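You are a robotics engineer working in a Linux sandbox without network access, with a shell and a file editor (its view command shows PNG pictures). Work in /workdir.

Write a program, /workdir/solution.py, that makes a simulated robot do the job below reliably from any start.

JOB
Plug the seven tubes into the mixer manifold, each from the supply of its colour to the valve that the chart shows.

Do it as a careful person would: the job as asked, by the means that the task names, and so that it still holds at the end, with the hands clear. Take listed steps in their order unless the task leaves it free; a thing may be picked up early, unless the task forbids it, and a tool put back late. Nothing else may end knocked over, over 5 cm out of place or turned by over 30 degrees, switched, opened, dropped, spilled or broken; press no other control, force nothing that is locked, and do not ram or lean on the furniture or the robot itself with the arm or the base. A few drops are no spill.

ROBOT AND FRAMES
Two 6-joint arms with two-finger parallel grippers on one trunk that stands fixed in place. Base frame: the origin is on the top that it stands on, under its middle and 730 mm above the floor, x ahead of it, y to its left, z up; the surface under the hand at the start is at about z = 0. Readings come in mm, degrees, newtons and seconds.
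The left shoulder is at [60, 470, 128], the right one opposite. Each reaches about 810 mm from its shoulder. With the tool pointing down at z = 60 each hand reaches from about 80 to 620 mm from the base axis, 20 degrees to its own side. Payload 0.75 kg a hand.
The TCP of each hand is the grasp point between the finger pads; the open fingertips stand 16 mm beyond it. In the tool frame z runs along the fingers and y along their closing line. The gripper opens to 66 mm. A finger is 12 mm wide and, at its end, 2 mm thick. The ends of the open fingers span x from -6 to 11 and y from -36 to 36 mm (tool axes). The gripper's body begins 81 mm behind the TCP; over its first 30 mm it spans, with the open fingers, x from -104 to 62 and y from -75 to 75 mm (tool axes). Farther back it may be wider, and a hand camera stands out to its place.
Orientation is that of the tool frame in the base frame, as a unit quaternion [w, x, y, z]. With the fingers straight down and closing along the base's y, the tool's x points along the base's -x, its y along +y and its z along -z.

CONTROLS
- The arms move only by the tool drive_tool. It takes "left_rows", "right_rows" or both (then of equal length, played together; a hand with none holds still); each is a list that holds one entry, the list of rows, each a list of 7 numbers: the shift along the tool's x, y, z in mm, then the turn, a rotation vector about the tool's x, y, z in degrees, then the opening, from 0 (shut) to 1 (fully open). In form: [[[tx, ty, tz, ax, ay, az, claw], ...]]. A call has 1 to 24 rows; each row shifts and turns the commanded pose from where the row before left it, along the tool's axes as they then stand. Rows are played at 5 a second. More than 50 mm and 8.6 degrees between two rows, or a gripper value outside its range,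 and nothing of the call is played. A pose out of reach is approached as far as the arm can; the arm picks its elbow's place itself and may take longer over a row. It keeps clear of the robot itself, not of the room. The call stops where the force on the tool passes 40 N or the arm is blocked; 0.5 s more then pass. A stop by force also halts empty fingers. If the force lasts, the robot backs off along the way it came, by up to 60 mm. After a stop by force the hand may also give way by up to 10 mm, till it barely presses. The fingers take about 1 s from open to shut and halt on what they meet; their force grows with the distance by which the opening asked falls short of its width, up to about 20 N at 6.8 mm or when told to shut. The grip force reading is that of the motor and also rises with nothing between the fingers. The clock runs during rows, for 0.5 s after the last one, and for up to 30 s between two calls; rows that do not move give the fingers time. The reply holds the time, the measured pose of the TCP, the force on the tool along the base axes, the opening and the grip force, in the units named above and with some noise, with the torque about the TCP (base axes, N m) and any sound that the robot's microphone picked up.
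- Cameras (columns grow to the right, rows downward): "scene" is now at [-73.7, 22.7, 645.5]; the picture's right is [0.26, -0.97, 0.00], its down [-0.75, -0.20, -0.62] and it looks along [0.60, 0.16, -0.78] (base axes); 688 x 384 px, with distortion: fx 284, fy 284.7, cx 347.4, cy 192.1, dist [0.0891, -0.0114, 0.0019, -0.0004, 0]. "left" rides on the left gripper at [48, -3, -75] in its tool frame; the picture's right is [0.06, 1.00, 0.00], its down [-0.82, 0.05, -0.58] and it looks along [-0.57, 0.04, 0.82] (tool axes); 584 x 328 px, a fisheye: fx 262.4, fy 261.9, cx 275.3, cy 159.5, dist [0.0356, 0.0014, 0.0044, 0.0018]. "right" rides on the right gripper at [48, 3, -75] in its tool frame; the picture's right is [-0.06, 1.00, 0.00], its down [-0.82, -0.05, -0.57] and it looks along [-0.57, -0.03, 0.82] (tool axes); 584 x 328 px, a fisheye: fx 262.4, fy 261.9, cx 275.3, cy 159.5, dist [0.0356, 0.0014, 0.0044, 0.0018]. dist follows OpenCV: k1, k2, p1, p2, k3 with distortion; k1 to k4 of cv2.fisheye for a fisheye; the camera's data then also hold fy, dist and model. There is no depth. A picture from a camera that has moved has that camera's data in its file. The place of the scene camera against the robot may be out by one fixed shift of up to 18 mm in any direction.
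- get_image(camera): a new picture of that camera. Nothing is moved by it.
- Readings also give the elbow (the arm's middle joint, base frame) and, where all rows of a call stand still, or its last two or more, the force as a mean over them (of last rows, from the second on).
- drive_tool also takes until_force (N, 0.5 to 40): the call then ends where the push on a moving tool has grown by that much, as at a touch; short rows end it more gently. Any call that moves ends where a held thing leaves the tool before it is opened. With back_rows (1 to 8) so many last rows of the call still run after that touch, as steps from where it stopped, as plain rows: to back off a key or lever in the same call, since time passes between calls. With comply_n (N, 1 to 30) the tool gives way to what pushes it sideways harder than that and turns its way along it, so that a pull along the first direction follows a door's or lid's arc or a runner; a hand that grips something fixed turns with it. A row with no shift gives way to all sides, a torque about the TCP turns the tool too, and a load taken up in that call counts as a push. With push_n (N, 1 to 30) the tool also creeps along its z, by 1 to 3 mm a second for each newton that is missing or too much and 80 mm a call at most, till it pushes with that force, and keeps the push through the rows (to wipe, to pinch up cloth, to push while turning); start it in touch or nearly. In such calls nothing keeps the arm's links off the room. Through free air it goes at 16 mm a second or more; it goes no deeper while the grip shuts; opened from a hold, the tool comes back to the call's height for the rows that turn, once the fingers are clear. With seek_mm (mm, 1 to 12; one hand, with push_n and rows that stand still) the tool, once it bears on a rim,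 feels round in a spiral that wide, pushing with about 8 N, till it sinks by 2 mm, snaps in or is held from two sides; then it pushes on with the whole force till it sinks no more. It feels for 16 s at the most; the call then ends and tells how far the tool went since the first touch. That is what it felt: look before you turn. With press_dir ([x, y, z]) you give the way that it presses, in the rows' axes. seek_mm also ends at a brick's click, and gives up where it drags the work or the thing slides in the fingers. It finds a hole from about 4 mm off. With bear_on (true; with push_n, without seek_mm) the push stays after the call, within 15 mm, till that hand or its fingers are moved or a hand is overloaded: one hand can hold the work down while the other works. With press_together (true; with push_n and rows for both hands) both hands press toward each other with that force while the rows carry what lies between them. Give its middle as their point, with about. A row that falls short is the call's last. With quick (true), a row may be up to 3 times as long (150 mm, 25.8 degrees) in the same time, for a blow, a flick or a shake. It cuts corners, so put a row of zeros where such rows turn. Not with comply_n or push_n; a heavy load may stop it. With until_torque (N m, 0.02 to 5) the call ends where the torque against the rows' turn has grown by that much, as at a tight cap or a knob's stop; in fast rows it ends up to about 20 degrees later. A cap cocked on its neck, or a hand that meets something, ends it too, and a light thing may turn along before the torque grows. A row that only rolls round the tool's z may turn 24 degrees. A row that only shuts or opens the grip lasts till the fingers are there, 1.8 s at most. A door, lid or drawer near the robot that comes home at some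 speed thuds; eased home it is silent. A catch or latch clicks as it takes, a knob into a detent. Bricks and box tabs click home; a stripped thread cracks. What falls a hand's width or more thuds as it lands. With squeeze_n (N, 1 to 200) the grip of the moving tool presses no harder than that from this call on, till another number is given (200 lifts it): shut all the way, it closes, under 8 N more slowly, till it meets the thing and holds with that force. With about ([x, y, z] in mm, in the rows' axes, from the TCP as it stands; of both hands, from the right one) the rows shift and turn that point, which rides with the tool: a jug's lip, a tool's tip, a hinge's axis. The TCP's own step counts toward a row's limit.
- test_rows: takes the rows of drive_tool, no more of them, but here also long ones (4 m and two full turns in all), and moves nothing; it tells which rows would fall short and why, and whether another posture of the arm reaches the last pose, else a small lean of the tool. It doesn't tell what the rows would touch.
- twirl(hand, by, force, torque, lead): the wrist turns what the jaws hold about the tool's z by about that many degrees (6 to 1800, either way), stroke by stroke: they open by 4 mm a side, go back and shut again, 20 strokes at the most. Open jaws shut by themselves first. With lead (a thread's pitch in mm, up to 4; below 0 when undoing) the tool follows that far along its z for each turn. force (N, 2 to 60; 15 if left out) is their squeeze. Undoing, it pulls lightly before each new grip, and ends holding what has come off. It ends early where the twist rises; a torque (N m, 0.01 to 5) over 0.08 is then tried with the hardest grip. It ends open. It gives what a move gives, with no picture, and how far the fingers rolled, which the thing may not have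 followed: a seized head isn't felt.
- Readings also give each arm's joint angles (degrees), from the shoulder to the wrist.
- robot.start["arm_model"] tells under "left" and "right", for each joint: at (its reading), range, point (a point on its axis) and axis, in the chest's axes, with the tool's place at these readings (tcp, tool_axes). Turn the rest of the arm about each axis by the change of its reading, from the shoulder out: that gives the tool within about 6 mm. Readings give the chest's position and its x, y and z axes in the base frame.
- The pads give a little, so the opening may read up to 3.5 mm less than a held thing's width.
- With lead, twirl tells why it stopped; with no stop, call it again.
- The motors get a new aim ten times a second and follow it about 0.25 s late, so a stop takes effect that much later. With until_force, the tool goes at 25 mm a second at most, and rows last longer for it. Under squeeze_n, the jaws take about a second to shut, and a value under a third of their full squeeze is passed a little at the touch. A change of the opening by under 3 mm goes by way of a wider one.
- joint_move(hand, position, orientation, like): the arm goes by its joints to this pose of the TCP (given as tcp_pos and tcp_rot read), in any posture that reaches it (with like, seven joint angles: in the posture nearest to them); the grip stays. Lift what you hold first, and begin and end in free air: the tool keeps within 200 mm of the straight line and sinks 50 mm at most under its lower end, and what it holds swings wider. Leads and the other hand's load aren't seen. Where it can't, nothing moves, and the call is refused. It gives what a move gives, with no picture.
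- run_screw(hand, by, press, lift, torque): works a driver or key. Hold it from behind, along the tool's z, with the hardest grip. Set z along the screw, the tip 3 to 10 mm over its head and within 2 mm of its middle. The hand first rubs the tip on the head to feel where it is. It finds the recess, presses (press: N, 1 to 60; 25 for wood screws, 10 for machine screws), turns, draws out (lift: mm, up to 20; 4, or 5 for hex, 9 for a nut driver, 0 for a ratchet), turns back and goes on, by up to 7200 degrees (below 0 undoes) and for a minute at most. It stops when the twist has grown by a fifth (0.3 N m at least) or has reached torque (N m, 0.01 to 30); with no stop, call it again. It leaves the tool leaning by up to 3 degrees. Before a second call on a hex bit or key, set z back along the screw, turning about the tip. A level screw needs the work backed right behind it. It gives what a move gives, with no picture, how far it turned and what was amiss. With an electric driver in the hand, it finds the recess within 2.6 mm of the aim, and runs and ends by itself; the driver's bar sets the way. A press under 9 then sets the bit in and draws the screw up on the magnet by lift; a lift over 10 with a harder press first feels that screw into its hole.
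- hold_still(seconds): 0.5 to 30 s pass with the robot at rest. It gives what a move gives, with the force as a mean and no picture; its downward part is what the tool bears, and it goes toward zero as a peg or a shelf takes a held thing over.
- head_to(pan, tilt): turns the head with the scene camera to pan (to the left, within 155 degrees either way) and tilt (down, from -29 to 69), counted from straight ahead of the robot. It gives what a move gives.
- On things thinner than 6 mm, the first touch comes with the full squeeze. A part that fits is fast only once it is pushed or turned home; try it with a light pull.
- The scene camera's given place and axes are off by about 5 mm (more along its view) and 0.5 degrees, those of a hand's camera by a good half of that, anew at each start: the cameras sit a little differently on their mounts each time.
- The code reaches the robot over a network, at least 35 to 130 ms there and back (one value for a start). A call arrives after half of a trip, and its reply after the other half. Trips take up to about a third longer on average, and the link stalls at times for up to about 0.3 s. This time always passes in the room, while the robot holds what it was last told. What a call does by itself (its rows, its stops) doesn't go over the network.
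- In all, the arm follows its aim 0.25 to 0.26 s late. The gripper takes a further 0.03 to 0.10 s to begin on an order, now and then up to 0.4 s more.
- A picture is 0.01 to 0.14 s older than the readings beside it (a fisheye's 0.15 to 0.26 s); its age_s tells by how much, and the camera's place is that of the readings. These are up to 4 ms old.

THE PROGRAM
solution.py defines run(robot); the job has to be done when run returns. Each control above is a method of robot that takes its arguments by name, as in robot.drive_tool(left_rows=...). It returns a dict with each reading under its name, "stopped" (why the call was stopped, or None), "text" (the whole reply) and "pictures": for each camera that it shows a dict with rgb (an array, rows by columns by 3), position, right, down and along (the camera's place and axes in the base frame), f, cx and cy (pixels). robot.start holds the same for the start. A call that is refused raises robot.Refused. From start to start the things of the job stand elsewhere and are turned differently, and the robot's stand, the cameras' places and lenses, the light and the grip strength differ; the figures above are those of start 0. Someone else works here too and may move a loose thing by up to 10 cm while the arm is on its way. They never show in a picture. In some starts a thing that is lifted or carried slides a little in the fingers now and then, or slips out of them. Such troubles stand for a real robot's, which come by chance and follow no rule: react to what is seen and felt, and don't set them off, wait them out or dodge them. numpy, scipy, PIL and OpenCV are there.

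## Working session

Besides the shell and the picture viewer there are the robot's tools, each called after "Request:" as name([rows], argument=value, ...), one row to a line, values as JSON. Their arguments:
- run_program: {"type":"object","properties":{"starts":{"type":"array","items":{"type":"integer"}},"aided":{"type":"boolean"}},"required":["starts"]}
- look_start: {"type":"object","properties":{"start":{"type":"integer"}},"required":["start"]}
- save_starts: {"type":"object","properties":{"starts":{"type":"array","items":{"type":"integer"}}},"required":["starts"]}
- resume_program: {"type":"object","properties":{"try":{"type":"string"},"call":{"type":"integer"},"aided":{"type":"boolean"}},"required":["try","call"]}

Start 0 reads:
time: 0.0
left_tcp_pos: [328.1, 377.7, 339.3]
left_tcp_rot: [-0.006, 0.001, 1.0, 0.003]
left_contact_force: [0.4, 0.3, 0.2]
left_ft_torque: [0.01, 0.02, -0.01]
left_width: 65.9
left_grasp_force: 0.1
left_joint angles: [19.0, -10.3, 0.0, 79.8, -0.1, 111.3, 18.9]
left_elbow: [64.9, 468.1, 433.9]
right_tcp_pos: [395.3, -469.5, 203.1]
right_tcp_rot: [-0.007, 0.0, 1.0, 0.0]
right_contact_force: [-0.9, 0.2, 0.5]
right_ft_torque: [-0.03, -0.03, -0.03]
right_width: 65.9
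right_grasp_force: 0.0
right_joint angles: [0.1, -3.8, 0.0, 99.2, 0.0, 85.5, 0.0]
right_elbow: [100.0, -470.1, 430.9]
chest position: [0.1, 0.0, 128.1]
chest axes: [[1.0, 0.0, 0.0], [0.0, 1.0, 0.0], [0.0, 0.0, 1.0]]
head pan, tilt: [14.8, 51.3]
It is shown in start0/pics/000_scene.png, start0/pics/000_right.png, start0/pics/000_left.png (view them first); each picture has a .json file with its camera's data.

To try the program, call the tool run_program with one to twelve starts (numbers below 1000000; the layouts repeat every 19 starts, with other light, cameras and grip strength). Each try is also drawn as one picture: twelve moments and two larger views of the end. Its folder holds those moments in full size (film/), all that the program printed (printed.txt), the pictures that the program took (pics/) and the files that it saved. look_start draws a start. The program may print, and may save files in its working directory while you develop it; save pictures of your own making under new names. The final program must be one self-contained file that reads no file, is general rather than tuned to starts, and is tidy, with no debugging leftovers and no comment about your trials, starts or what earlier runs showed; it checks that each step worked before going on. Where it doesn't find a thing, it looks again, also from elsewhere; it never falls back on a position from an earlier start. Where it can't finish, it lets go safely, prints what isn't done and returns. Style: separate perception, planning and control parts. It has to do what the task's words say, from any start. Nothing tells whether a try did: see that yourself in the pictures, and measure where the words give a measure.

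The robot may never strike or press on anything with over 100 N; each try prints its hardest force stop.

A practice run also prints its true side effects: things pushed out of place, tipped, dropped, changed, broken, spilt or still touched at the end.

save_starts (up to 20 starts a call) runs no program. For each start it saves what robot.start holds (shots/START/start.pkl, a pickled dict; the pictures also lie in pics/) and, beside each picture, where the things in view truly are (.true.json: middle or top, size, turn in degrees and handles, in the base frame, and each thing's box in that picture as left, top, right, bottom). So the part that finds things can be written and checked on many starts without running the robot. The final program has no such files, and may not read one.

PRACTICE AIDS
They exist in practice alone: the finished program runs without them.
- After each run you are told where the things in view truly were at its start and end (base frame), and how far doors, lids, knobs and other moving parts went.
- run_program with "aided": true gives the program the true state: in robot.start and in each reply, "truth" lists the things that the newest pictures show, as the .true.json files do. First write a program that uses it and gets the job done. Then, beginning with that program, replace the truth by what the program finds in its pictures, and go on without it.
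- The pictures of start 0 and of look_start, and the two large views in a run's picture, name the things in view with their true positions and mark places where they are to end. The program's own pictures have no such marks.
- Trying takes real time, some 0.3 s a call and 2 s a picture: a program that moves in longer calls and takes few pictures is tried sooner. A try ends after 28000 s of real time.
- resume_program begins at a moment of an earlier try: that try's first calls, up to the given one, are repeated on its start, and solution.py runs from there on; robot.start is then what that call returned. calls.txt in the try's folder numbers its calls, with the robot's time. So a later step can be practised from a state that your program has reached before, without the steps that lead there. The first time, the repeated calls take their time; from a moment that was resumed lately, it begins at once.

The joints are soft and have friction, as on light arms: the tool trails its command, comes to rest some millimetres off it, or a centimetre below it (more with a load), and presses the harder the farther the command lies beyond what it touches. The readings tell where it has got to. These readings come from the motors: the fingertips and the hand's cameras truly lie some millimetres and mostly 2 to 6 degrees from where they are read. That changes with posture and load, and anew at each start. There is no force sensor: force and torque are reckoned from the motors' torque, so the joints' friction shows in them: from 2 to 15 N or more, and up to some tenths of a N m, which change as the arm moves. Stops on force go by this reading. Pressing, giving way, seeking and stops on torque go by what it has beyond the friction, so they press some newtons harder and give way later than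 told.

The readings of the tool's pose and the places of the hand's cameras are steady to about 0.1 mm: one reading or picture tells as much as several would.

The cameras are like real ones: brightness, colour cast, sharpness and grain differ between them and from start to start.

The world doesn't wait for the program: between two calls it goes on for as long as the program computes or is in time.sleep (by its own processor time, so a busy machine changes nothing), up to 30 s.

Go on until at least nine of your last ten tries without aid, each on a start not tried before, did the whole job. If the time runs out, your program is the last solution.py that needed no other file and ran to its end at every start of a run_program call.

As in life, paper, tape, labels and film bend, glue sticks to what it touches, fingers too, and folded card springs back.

```bash
cd /workdir && ls -laR . | head -50 && cat start0/pics/*.json && nproc && free -g && python3 -c "import cv2, scipy, numpy; print(cv2.__version__, scipy.__version__, numpy.__version__)"
```

```text
.:
total 16
drwxr-xr-x  4 agent agent 4096 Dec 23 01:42 .
drwxr-xr-x 22 root  root  4096 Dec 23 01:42 ..
drwxr-xr-x  2 agent agent 4096 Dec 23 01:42 pics
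drwxr-xr-x  3 agent agent 4096 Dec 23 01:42 start0

./pics:
total 8
drwxr-xr-x 2 agent agent 4096 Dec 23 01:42 .
drwxr-xr-x 4 agent agent 4096 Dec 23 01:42 ..

./start0:
total 12
drwxr-xr-x 3 agent agent 4096 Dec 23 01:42 .
drwxr-xr-x 4 agent agent 4096 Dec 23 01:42 ..
drwxr-xr-x 2 agent agent 4096 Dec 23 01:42 pics

./start0/pics:
total 936
drwxr-xr-x 2 agent agent   4096 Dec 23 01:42 .
drwxr-xr-x 3 agent agent   4096 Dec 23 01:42 ..
-rw-r--r-- 1 agent agent    269 Jan  1  1970 000_left.json
-rw-r--r-- 1 agent agent 321225 Jan  1  1970 000_left.png
-rw-r--r-- 1 agent agent    273 Jan  1  1970 000_right.json
-rw-r--r-- 1 agent agent 274678 Jan  1  1970 000_right.png
-rw-r--r-- 1 agent agent    273 Jan  1  1970 000_scene.json
-rw-r--r-- 1 agent agent 334651 Jan  1  1970 000_scene.png
{"position": [281.7, 374.6, 414.1], "right": [-0.0586, 0.9982, 0.0058], "down": [0.8237, 0.0451, 0.5652], "along": [0.564, 0.0379, -0.8249], "f": 262.4, "cx": 275.3, "cy": 159.5, "fy": 261.9, "dist": [0.0356, 0.0014, 0.0044, 0.0018], "model": "fisheye", "age_s": 0.241}{"position": [349.3, -468.1, 280.0], "right": [0.0589, 0.9983, -0.0014], "down": [0.8255, -0.0479, 0.5624], "along": [0.5613, -0.0343, -0.8269], "f": 262.4, "cx": 275.3, "cy": 159.5, "fy": 261.9, "dist": [0.0356, 0.0014, 0.0044, 0.0018], "model": "fisheye", "age_s": 0.195}{"position": [-73.7, 22.7, 645.5], "right": [0.2552, -0.9669, 0.0], "down": [-0.7549, -0.1993, -0.6248], "along": [0.6041, 0.1595, -0.7808], "f": 284.0, "cx": 347.4, "cy": 192.1, "fy": 284.7, "dist": [0.0891, -0.0114, 0.0019, -0.0004, 0], "model": "radial", "age_s": 0.027}2
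               total        used        free      shared  buff/cache   available
Mem:               3           0           3           0           0           3
Swap:              0           0           0
4.12.0 1.16.1 2.3.5
```

View /workdir/start0/pics/000_scene.png

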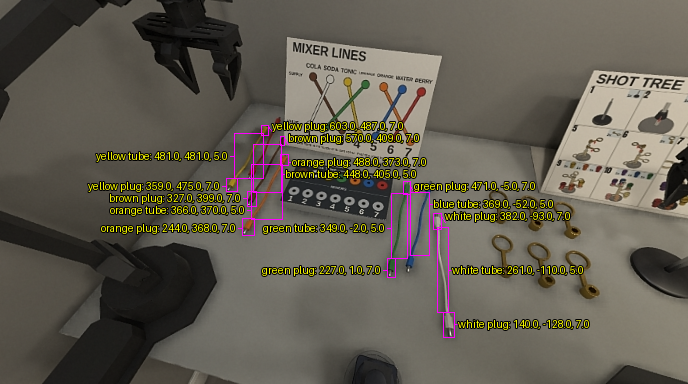

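View /workdir/start0/pics/000_right.png

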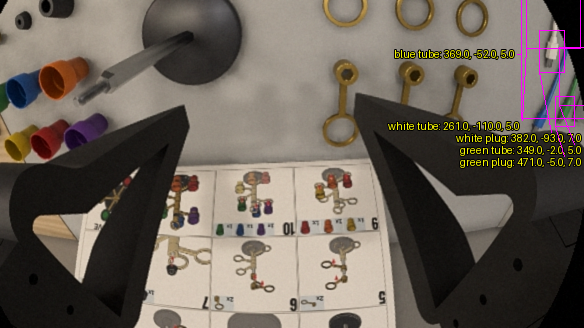

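View /workdir/start0/pics/000_left.png

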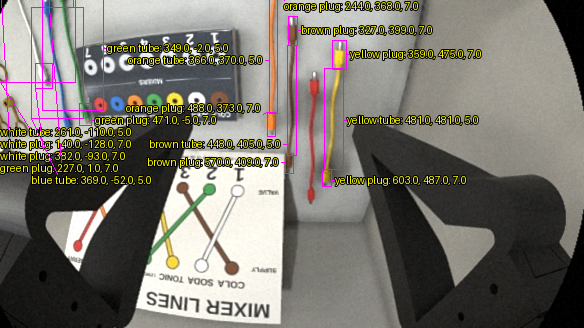

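Request:
save_starts(starts=[0,1,2,3,4,5,6,7,8,9,10,11,12,13,14,15,16,17,18,19])

```text
shots/0: start.pkl, pics/000_scene.true.json, pics/000_right.true.json, pics/000_left.true.json
shots/1: start.pkl, pics/000_scene.true.json, pics/000_right.true.json, pics/000_left.true.json
shots/2: start.pkl, pics/000_scene.true.json, pics/000_right.true.json, pics/000_left.true.json
shots/3: start.pkl, pics/000_scene.true.json, pics/000_right.true.json, pics/000_left.true.json
shots/4: start.pkl, pics/000_scene.true.json, pics/000_right.true.json, pics/000_left.true.json
shots/5: start.pkl, pics/000_scene.true.json, pics/000_right.true.json, pics/000_left.true.json
shots/6: start.pkl, pics/000_scene.true.json, pics/000_right.true.json, pics/000_left.true.json
shots/7: start.pkl, pics/000_scene.true.json, pics/000_right.true.json, pics/000_left.true.json
shots/8: start.pkl, pics/000_scene.true.json, pics/000_right.true.json, pics/000_left.true.json
shots/9: start.pkl, pics/000_scene.true.json, pics/000_right.true.json, pics/000_left.true.json
shots/10: start.pkl, pics/000_scene.true.json, pics/000_right.true.json, pics/000_left.true.json
shots/11: start.pkl, pics/000_scene.true.json, pics/000_right.true.json, pics/000_left.true.json
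shots/12: start.pkl, pics/000_scene.true.json, pics/000_right.true.json, pics/000_left.true.json
shots/13: start.pkl, pics/000_scene.true.json, pics/000_right.true.json, pics/000_left.true.json
shots/14: start.pkl, pics/000_scene.true.json, pics/000_right.true.json, pics/000_left.true.json
shots/15: start.pkl, pics/000_scene.true.json, pics/000_right.true.json, pics/000_left.true.json
shots/16: start.pkl, pics/000_scene.true.json, pics/000_right.true.json, pics/000_left.true.json
shots/17: start.pkl, pics/000_scene.true.json, pics/000_right.true.json, pics/000_left.true.json
shots/18: start.pkl, pics/000_scene.true.json, pics/000_right.true.json, pics/000_left.true.json
shots/19: start.pkl, pics/000_scene.true.json, pics/000_right.true.json, pics/000_left.true.json
```

Request:
look_start(start=1)

```text
time: 0.0
left_tcp_pos: [328.4, 474.3, 247.7]
left_tcp_rot: [-0.006, 0.001, 1.0, -0.001]
left_contact_force: [0.1, -0.1, -0.6]
left_ft_torque: [0.01, 0.0, -0.03]
left_width: 66.1
left_grasp_force: 0.1
left_joint angles: [-1.0, -16.6, 0.0, 103.7, 0.1, 93.7, -1.1]
left_elbow: [31.2, 468.9, 432.9]
right_tcp_pos: [395.7, -470.2, 203.4]
right_tcp_rot: [-0.007, 0.001, 1.0, 0.0]
right_contact_force: [0.2, 0.0, 0.0]
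right_ft_torque: [-0.04, 0.02, 0.01]
right_width: 66.1
right_grasp_force: 0.1
right_joint angles: [0.0, -3.8, 0.0, 99.2, 0.0, 85.4, 0.1]
right_elbow: [99.9, -470.2, 431.1]
chest position: [0.1, -0.0, 128.0]
chest axes: [[1.0, 0.0, 0.0], [0.0, 1.0, 0.0], [0.0, 0.0, 1.0]]
head pan, tilt: [16.8, 52.5]
pictures: runs/002_start1/pics/000_scene.png, runs/002_start1/pics/000_right.png, runs/002_start1/pics/000_left.png
```

```bash
cd /workdir && ls -R shots/0 runs && cat shots/0/pics/000_scene.true.json && echo && cat shots/0/pics/000_left.true.json && python3 -c "
import pickle
d=pickle.load(open('shots/0/start.pkl','rb'))
for k,v in d.items():
    if k!='pictures': print(k, v)
    else:
        for c,p in v.items():
            print(c, {a:(b if a!='rgb' else b.shape) for a,b in p.items()})
"
```

```text
runs:
002_start1

runs/002_start1:
pics

runs/002_start1/pics:
000_left.json
000_left.png
000_right.json
000_right.png
000_scene.json
000_scene.png

shots/0:
pics
start.pkl

shots/0/pics:
000_left.json
000_left.png
000_left.true.json
000_right.json
000_right.png
000_right.true.json
000_scene.json
000_scene.png
000_scene.true.json
{"time_s": 0.0, "things": [{"name": "brown tube", "centre": [448.0, 405.0, 5.0], "corners": [[347.0, 400.0, 7.0], [347.0, 400.0, 7.0], [550.0, 409.0, 7.0], [550.0, 409.0, 7.0]], "top_z": 8.0, "box": [253, 144, 281, 192]}, {"name": "brown plug", "centre": [327.0, 399.0, 7.0], "size": [15.0, 15.0, 44.0], "yaw": 94.0, "tilt": 90, "foot_top_z": [0.0, 15.0], "box": [247, 191, 256, 206]}, {"name": "brown plug", "centre": [570.0, 409.0, 7.0], "size": [15.0, 15.0, 44.0], "yaw": 91.0, "tilt": 90, "foot_top_z": [0.0, 15.0], "box": [280, 136, 284, 145]}, {"name": "white tube", "centre": [261.0, -110.0, 5.0], "corners": [[160.0, -125.0, 7.0], [160.0, -125.0, 7.0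], [362.0, -96.0, 7.0], [362.0, -96.0, 7.0]], "top_z": 8.0, "box": [437, 227, 448, 312]}, {"name": "white plug", "centre": [140.0, -128.0, 7.0], "size": [15.0, 15.0, 44.0], "yaw": 98.0, "tilt": 90, "foot_top_z": [0.0, 15.0], "box": [443, 312, 454, 337]}, {"name": "white plug", "centre": [382.0, -93.0, 7.0], "size": [15.0, 15.0, 44.0], "yaw": 98.0, "tilt": 90, "foot_top_z": [0.0, 15.0], "box": [433, 213, 441, 229]}, {"name": "yellow tube", "centre": [481.0, 481.0, 5.0], "corners": [[379.0, 476.0, 7.0], [379.0, 476.0, 7.0], [583.0, 486.0, 7.0], [583.0, 486.0, 7.0]], "top_z": 8.0, "box": [234, 133, 263, 178]}, {"name": "yellow plug", "centre": [359.0, 475.0, 7.0], "size": [15.0, 15.0, 44.0], "yaw": 93.0, "tilt": 90, "foot_top_z": [0.0, 15.0], "box": [226, 178, 237, 191]}, {"name": "yellow plug", "centre": [603.0, 487.0, 7.0], "size": [15.0, 15.0, 44.0], "yaw": 93.0, "tilt": 90, "foot_top_z": [0.0, 15.0], "box": [261, 125, 268, 135]}, {"name": "green tube", "centre": [349.0, -2.0, 5.0], "corners": [[247.0, 0.0, 7.0], [247.0, 0.0, 7.0], [451.0, -4.0, 7.0], [451.0, -4.0, 7.0]], "top_z": 8.0, "box": [391, 193, 407, 258]}, {"name": "green plug", "centre": [227.0, 1.0, 7.0], "size": [15.0, 15.0, 44.0], "yaw": 89.0, "tilt": 90, "foot_top_z": [0.0, 15.0], "box": [387, 258, 395, 277]}, {"name": "green plug", "centre": [471.0, -5.0, 7.0], "size": [15.0, 15.0, 44.0], "yaw": 89.0, "tilt": 90, "foot_top_z": [0.0, 15.0], "box": [403, 181, 410, 194]}, {"name": "orange tube", "centre": [366.0, 370.0, 5.0], "corners": [[264.0, 368.0, 7.0], [264.0, 368.0, 7.0], [468.0, 373.0, 7.0], [468.0, 373.0, 7.0]], "top_z": 8.0, "box": [251, 164, 282, 219]}, {"name": "orange plug", "centre": [244.0, 368.0, 7.0], "size": [15.0, 15.0, 44.0], "yaw": 91.0, "tilt": 90, "foot_top_z": [0.0, 15.0], "box": [242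, 218, 254, 235]}, {"name": "orange plug", "centre": [488.0, 373.0, 7.0], "size": [15.0, 15.0, 44.0], "yaw": 91.0, "tilt": 90, "foot_top_z": [0.0, 15.0], "box": [280, 154, 288, 165]}, {"name": "blue tube", "centre": [369.0, -52.0, 5.0], "corners": [[268.0, -42.0, 7.0], [471.0, -63.0, 7.0], [471.0, -63.0, 7.0], [268.0, -42.0, 7.0]], "top_z": 8.0, "box": [410, 192, 429, 255]}]}
{"time_s": 0.0, "things": [{"name": "brown tube", "centre": [448.0, 405.0, 5.0], "corners": [[347.0, 400.0, 7.0], [347.0, 400.0, 7.0], [550.0, 409.0, 7.0], [550.0, 409.0, 7.0]], "top_z": 8.0, "box": [287, 45, 296, 155]}, {"name": "brown plug", "centre": [327.0, 399.0, 7.0], "size": [15.0, 15.0, 44.0], "yaw": 94.0, "tilt": 90, "foot_top_z": [0.0, 15.0], "box": [288, 16, 297, 45]}, {"name": "brown plug", "centre": [570.0, 409.0, 7.0], "size": [15.0, 15.0, 44.0], "yaw": 91.0, "tilt": 90, "foot_top_z": [0.0, 15.0], "box": [285, 153, 293, 173]}, {"name": "white tube", "centre": [261.0, -110.0, 5.0], "corners": [[160.0, -125.0, 7.0], [160.0, -125.0, 7.0], [362.0, -96.0, 7.0], [362.0, -96.0, 7.0]], "top_z": 8.0, "box": [-19, -57, 75, 82]}, {"name": "white plug", "centre": [140.0, -128.0, 7.0], "size": [15.0, 15.0, 44.0], "yaw": 98.0, "tilt": 90, "foot_top_z": [0.0, 15.0], "box": [-8, -62, 26, -19]}, {"name": "white plug", "centre": [382.0, -93.0, 7.0], "size": [15.0, 15.0, 44.0], "yaw": 98.0, "tilt": 90, "foot_top_z": [0.0, 15.0], "box": [35, 63, 52, 88]}, {"name": "yellow tube", "centre": [481.0, 481.0, 5.0], "corners": [[379.0, 476.0, 7.0], [379.0, 476.0, 7.0], [583.0, 486.0, 7.0], [583.0, 486.0, 7.0]], "top_z": 8.0, "box": [324, 68, 343, 169]}, {"name": "yellow plug", "centre": [359.0, 475.0, 7.0], "size": [15.0, 15.0, 44.0], "yaw": 93.0, "tilt": 90, "foot_top_z": [0.0, 15.0], "box": [332, 40, 346, 69]},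 {"name": "yellow plug", "centre": [603.0, 487.0, 7.0], "size": [15.0, 15.0, 44.0], "yaw": 93.0, "tilt": 90, "foot_top_z": [0.0, 15.0], "box": [322, 169, 331, 186]}, {"name": "green tube", "centre": [349.0, -2.0, 5.0], "corners": [[247.0, 0.0, 7.0], [247.0, 0.0, 7.0], [451.0, -4.0, 7.0], [451.0, -4.0, 7.0]], "top_z": 8.0, "box": [42, -10, 103, 110]}, {"name": "green plug", "centre": [227.0, 1.0, 7.0], "size": [15.0, 15.0, 44.0], "yaw": 89.0, "tilt": 90, "foot_top_z": [0.0, 15.0], "box": [49, -28, 73, 7]}, {"name": "green plug", "centre": [471.0, -5.0, 7.0], "size": [15.0, 15.0, 44.0], "yaw": 89.0, "tilt": 90, "foot_top_z": [0.0, 15.0], "box": [79, 103, 91, 125]}, {"name": "orange tube", "centre": [366.0, 370.0, 5.0], "corners": [[264.0, 368.0, 7.0], [264.0, 368.0, 7.0], [468.0, 373.0, 7.0], [468.0, 373.0, 7.0]], "top_z": 8.0, "box": [269, -10, 277, 113]}, {"name": "orange plug", "centre": [244.0, 368.0, 7.0], "size": [15.0, 15.0, 44.0], "yaw": 91.0, "tilt": 90, "foot_top_z": [0.0, 15.0], "box": [269, -40, 280, -10]}, {"name": "orange plug", "centre": [488.0, 373.0, 7.0], "size": [15.0, 15.0, 44.0], "yaw": 91.0, "tilt": 90, "foot_top_z": [0.0, 15.0], "box": [267, 112, 275, 136]}, {"name": "blue tube", "centre": [369.0, -52.0, 5.0], "corners": [[268.0, -42.0, 7.0], [471.0, -63.0, 7.0], [471.0, -63.0, 7.0], [268.0, -42.0, 7.0]], "top_z": 8.0, "box": [31, 7, 83, 118]}]}stopped None
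text time: 0.0
left_tcp_pos: [328.1, 377.7, 339.3]
left_tcp_rot: [-0.006, 0.001, 1.0, 0.003]
left_contact_force: [0.4, 0.3, 0.2]
left_ft_torque: [0.01, 0.02, -0.01]
left_width: 65.9
left_grasp_force: 0.1
left_joint angles: [19.0, -10.3, 0.0, 79.8, -0.1, 111.3, 18.9]
left_elbow: [64.9, 468.1, 433.9]
right_tcp_pos: [395.3, -469.5, 203.1]
right_tcp_rot: [-0.007, 0.0, 1.0, 0.0]
right_contact_force: [-0.9, 0.2, 0.5]
right_ft_torque: [-0.03, -0.03, -0.03]
right_width: 65.9
right_grasp_force: 0.0
right_joint angles: [0.1, -3.8, 0.0, 99.2, 0.0, 85.5, 0.0]
right_elbow: [100.0, -470.1, 430.9]
chest position: [0.1, 0.0, 128.1]
chest axes: [[1.0, 0.0, 0.0], [0.0, 1.0, 0.0], [0.0, 0.0, 1.0]]
head pan, tilt: [14.8, 51.3]
time 0.0
left_tcp_pos [328.1, 377.7, 339.3]
left_tcp_rot [-0.006, 0.001, 1.0, 0.003]
left_contact_force [0.4, 0.3, 0.2]
left_ft_torque [0.01, 0.02, -0.01]
left_width 65.9
left_grasp_force 0.1
left_joint angles [19.0, -10.3, 0.0, 79.8, -0.1, 111.3, 18.9]
left_elbow [64.9, 468.1, 433.9]
right_tcp_pos [395.3, -469.5, 203.1]
right_tcp_rot [-0.007, 0.0, 1.0, 0.0]
right_contact_force [-0.9, 0.2, 0.5]
right_ft_torque [-0.03, -0.03, -0.03]
right_width 65.9
right_grasp_force 0.0
right_joint angles [0.1, -3.8, 0.0, 99.2, 0.0, 85.5, 0.0]
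right_elbow [100.0, -470.1, 430.9]
chest position [0.1, 0.0, 128.1]
chest axes [[1.0, 0.0, 0.0], [0.0, 1.0, 0.0], [0.0, 0.0, 1.0]]
head pan, tilt [14.8, 51.3]
scene {'position': array([-73.7,  22.7, 645.5]), 'right': array([ 0.2552, -0.9669,  0.    ]), 'down': array([-0.7549, -0.1993, -0.6248]), 'along': array([ 0.6041,  0.1595, -0.7808]), 'f': 284.0, 'cx': 347.4, 'cy': 192.1, 'fy': 284.7, 'dist': array([ 0.0891, -0.0114,  0.0019, -0.0004,  0.    ]), 'model': 'radial', 'age_s': 0.027, 'rgb': (384, 688, 3)}
right {'position': array([ 349.3, -468.1,  280. ]), 'right': array([ 0.0589,  0.9983, -0.0014]), 'down': array([ 0.8255, -0.0479,  0.5624]), 'along': array([ 0.5613, -0.0343, -0.8269]), 'f': 262.4, 'cx': 275.3, 'cy': 159.5, 'fy': 261.9, 'dist': array([0.0356, 0.0014, 0.0044, 0.0018]), 'model': 'fisheye', 'age_s': 0.195, 'rgb': (328, 584, 3)}
left {'position': array([281.7, 374.6, 414.1]), 'right': array([-0.0586,  0.9982,  0.0058]), 'down': array([0.8237, 0.0451, 0.5652]), 'along': array([ 0.564 ,  0.0379, -0.8249]), 'f': 262.4, 'cx': 275.3, 'cy': 159.5, 'fy': 261.9, 'dist': array([0.0356, 0.0014, 0.0044, 0.0018]), 'model': 'fisheye', 'age_s': 0.241, 'rgb': (328, 584, 3)}
arm_model {'left': {'at': [19.02, -10.27, 0.0, 79.76, -0.09, 111.31, 18.89], 'range': [[-175.0, 175.0], [-104.0, 70.0], [0.0, 0.0], [2.0, 178.0], [-175.0, 175.0], [-105.0, 126.0], [-175.0, 175.0]], 'point': [[60.0, 470.0, -48.0], [60.0, 470.0, 0.0], [60.0, 470.0, 0.0], [64.9, 468.3, 305.8], [242.0, 407.3, 375.9], [330.5, 376.7, 410.9], [329.2, 377.4, 306.2]], 'axis': [[0.0, 0.0, -1.0], [0.3259, 0.9454, 0.0], [0.0, 0.0, 0.0], [0.3259, 0.9454, 0.0], [-0.8855, 0.3053, -0.3502], [0.3254, 0.9456, 0.0015], [0.0128, -0.0059, 0.9999]], 'slides': [False, False, False, False, False, False, False], 'tcp': [328.0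, 377.9, 211.2], 'tool_axes': [[-0.9999, 0.0009, 0.012], [0.001, 1.0, 0.0059], [-0.012, 0.0059, -0.9999]]}, 'right': {'at': [0.08, -3.76, 0.0, 99.17, 0.01, 85.48, -0.01], 'range': [[-175.0, 175.0], [-104.0, 70.0], [0.0, 0.0], [2.0, 178.0], [-175.0, 175.0], [-105.0, 126.0], [-175.0, 175.0]], 'point': [[60.0, -470.0, -48.0], [60.0, -470.0, 0.0], [60.0, -470.0, 0.0], [99.8, -469.9, 303.3], [298.9, -469.7, 284.4], [398.4, -469.5, 275.0], [396.8, -469.5, 170.2]], 'axis': [[0.0, 0.0, 1.0], [-0.0014, 1.0, 0.0], [0.0, 0.0, 0.0], [-0.0014, 1.0, 0.0], [0.9955, 0.0013, -0.0944], [-0.0013, 1.0, 0.0003], [-0.0156, 0.0002, -0.9999]], 'slides': [False, False, False, False, False, False, False], 'tcp': [395.4, -469.5, 75.2], 'tool_axes': [[-0.9999, -0.0007, 0.0148], [-0.0007, 1.0, 0.0002], [-0.0148, 0.0002, -0.9999]]}}
```

View /workdir/runs/002_start1/pics/000_scene.png

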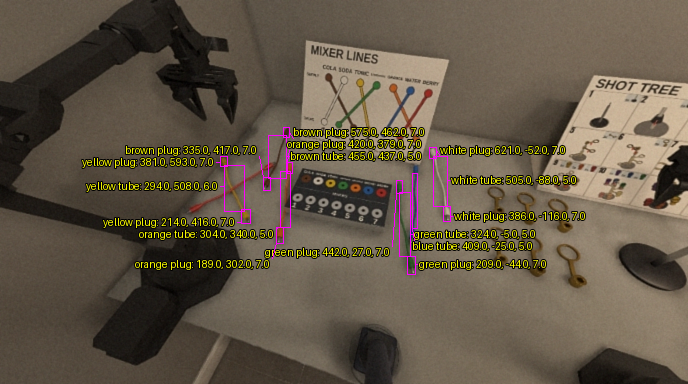

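```bash
cd /workdir && mkdir -p v && python3 -c "
import pickle, cv2, numpy as np
ims=[]
for s in range(20):
    d=pickle.load(open(f'shots/{s}/start.pkl','rb'))
    im=d['pictures']['scene']['rgb'][:,:,::-1].copy()
    print(s, d['head pan, tilt'], d['left_tcp_pos'], d['right_tcp_pos'], d['pictures']['scene']['position'], d['pictures']['scene']['f'], im.shape, d['pictures']['left']['rgb'].shape, d['pictures']['left']['f'], d['chest position'], d['arm_model']['left']['point'][0])
    im=cv2.resize(im[10:370,130:530],None,fx=2,fy=2,interpolation=cv2.INTER_CUBIC)
    cv2.putText(im,str(s),(10,30),0,1,(255,255,255),2)
    ims.append(im)
for k in range(5):
    a=ims[4*k:4*k+4]
    cv2.imwrite(f'v/sc{k}.png',np.vstack([np.hstack(a[:2]),np.hstack(a[2:])]))
"
```

```text
0 [14.8, 51.3] [328.1, 377.7, 339.3] [395.3, -469.5, 203.1] [-73.7  22.7 645.5] 284.0 (384, 688, 3) (328, 584, 3) 262.4 [0.1, 0.0, 128.1] [60.0, 470.0, -48.0]
1 [16.8, 52.5] [328.4, 474.3, 247.7] [395.7, -470.2, 203.4] [-76.1  25.5 643.7] 262.7 (384, 688, 3) (328, 584, 3) 262.4 [0.1, -0.0, 128.0] [60.0, 470.0, -48.0]
2 [16.5, 50.1] [344.5, 467.5, 284.7] [395.2, -469.3, 203.2] [-73.1  25.8 647.4] 235.7 (384, 688, 3) (328, 584, 3) 262.4 [-0.2, 0.1, 128.1] [60.0, 470.0, -48.0]
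3 [21.3, 49.4] [288.7, 370.3, 292.5] [288.8, 5.6, 218.6] [-74.6  33.3 648.6] 260.0 (384, 688, 3) (328, 584, 3) 262.4 [0.0, -0.0, 127.9] [60.0, 470.0, -48.0]
4 [17.4, 58.6] [251.7, 334.3, 351.6] [395.5, -470.4, 203.3] [-84.2  23.8 634.8] 220.2 (384, 688, 3) (328, 584, 3) 262.4 [0.0, -0.2, 128.0] [60.0, 470.0, -48.0]
5 [30.8, 54.0] [273.2, 317.7, 324.3] [395.8, -470.1, 203.3] [-86.3  44.  641.5] 258.5 (384, 688, 3) (328, 584, 3) 262.4 [-0.0, 0.0, 127.9] [60.0, 470.0, -48.0]
6 [35.2, 54.0] [311.9, 486.0, 260.4] [395.4, -470.1, 203.2] [-89.8  49.4 641.5] 307.1 (384, 688, 3) (328, 584, 3) 262.4 [0.1, 0.1, 128.0] [60.0, 470.0, -48.0]
7 [33.2, 53.0] [389.7, 415.1, 272.2] [395.8, -469.8, 203.7] [-87.2  47.7 642.9] 233.4 (384, 688, 3) (328, 584, 3) 262.4 [-0.0, -0.1, 128.0] [60.0, 470.0, -48.0]
8 [13.5, 60.1] [300.5, 427.5, 306.3] [395.4, -470.5, 202.9] [-84.8  18.  632.9] 263.9 (384, 688, 3) (328, 584, 3) 262.4 [0.0, -0.1, 128.1] [60.0, 470.0, -48.0]
9 [12.6, 54.3] [349.0, 427.2, 281.1] [395.5, -469.7, 203.4] [-76.6  18.6 641.1] 295.8 (384, 688, 3) (328, 584, 3) 262.4 [0.2, 0.1, 127.9] [60.0, 470.0, -48.0]
10 [36.8, 57.3] [317.4, 467.5, 285.5] [395.4, -471.1, 203.3] [-95.   48.7 636.5] 307.4 (384, 688, 3) (328, 584, 3) 262.4 [0.0, -0.1, 127.9] [60.0, 470.0, -48.0]
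11 [6.3, 62.7] [362.8, 407.8, 298.6] [395.0, -469.6, 203.1] [-87.1   8.2 629.4] 268.0 (384, 688, 3) (328, 584, 3) 262.4 [-0.1, 0.1, 128.0] [60.0, 470.0, -48.0]
12 [25.0, 57.3] [360.0, 433.1, 315.6] [288.7, 1.5, 219.6] [-86.4  34.4 636.7] 217.7 (384, 688, 3) (328, 584, 3) 262.4 [-0.0, 0.2, 128.1] [60.0, 470.0, -48.0]
13 [8.2, 62.1] [345.3, 487.8, 298.2] [395.2, -470.6, 202.8] [-86.4  10.6 630.2] 272.5 (384, 688, 3) (328, 584, 3) 262.4 [-0.0, 0.2, 128.0] [60.0, 470.0, -48.0]
14 [7.6, 58.3] [314.3, 369.9, 343.2] [395.5, -469.8, 203.4] [-80.8  10.5 635.3] 284.2 (384, 688, 3) (328, 584, 3) 262.4 [0.1, -0.1, 128.1] [60.0, 470.0, -48.0]
15 [33.9, 55.8] [315.4, 483.9, 263.7] [395.2, -468.9, 203.1] [-90.8  46.6 638.9] 271.2 (384, 688, 3) (328, 584, 3) 262.4 [-0.0, 0.1, 128.3] [60.0, 470.0, -48.0]
16 [29.3, 50.1] [326.5, 411.0, 344.6] [289.7, 2.0, 222.0] [-80.9  44.3 647.4] 259.1 (384, 688, 3) (328, 584, 3) 262.4 [0.0, -0.2, 127.9] [60.0, 470.0, -48.0]
17 [33.2, 52.6] [367.3, 470.9, 266.1] [395.9, -470.7, 203.7] [-86.7  47.9 643.6] 225.8 (384, 688, 3) (328, 584, 3) 262.4 [-0.0, -0.1, 127.9] [60.0, 470.0, -48.0]
18 [19.3, 51.6] [322.7, 374.5, 284.6] [395.5, -469.3, 203.6] [-76.1  29.3 645.1] 294.1 (384, 688, 3) (328, 584, 3) 262.4 [-0.2, 0.1, 128.0] [60.0, 470.0, -48.0]
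19 [17.3, 61.2] [316.4, 444.8, 284.0] [395.4, -469.2, 203.3] [-87.7  22.6 631.3] 245.7 (384, 688, 3) (328, 584, 3) 262.4 [-0.1, 0.1, 128.0] [60.0, 470.0, -48.0]
```

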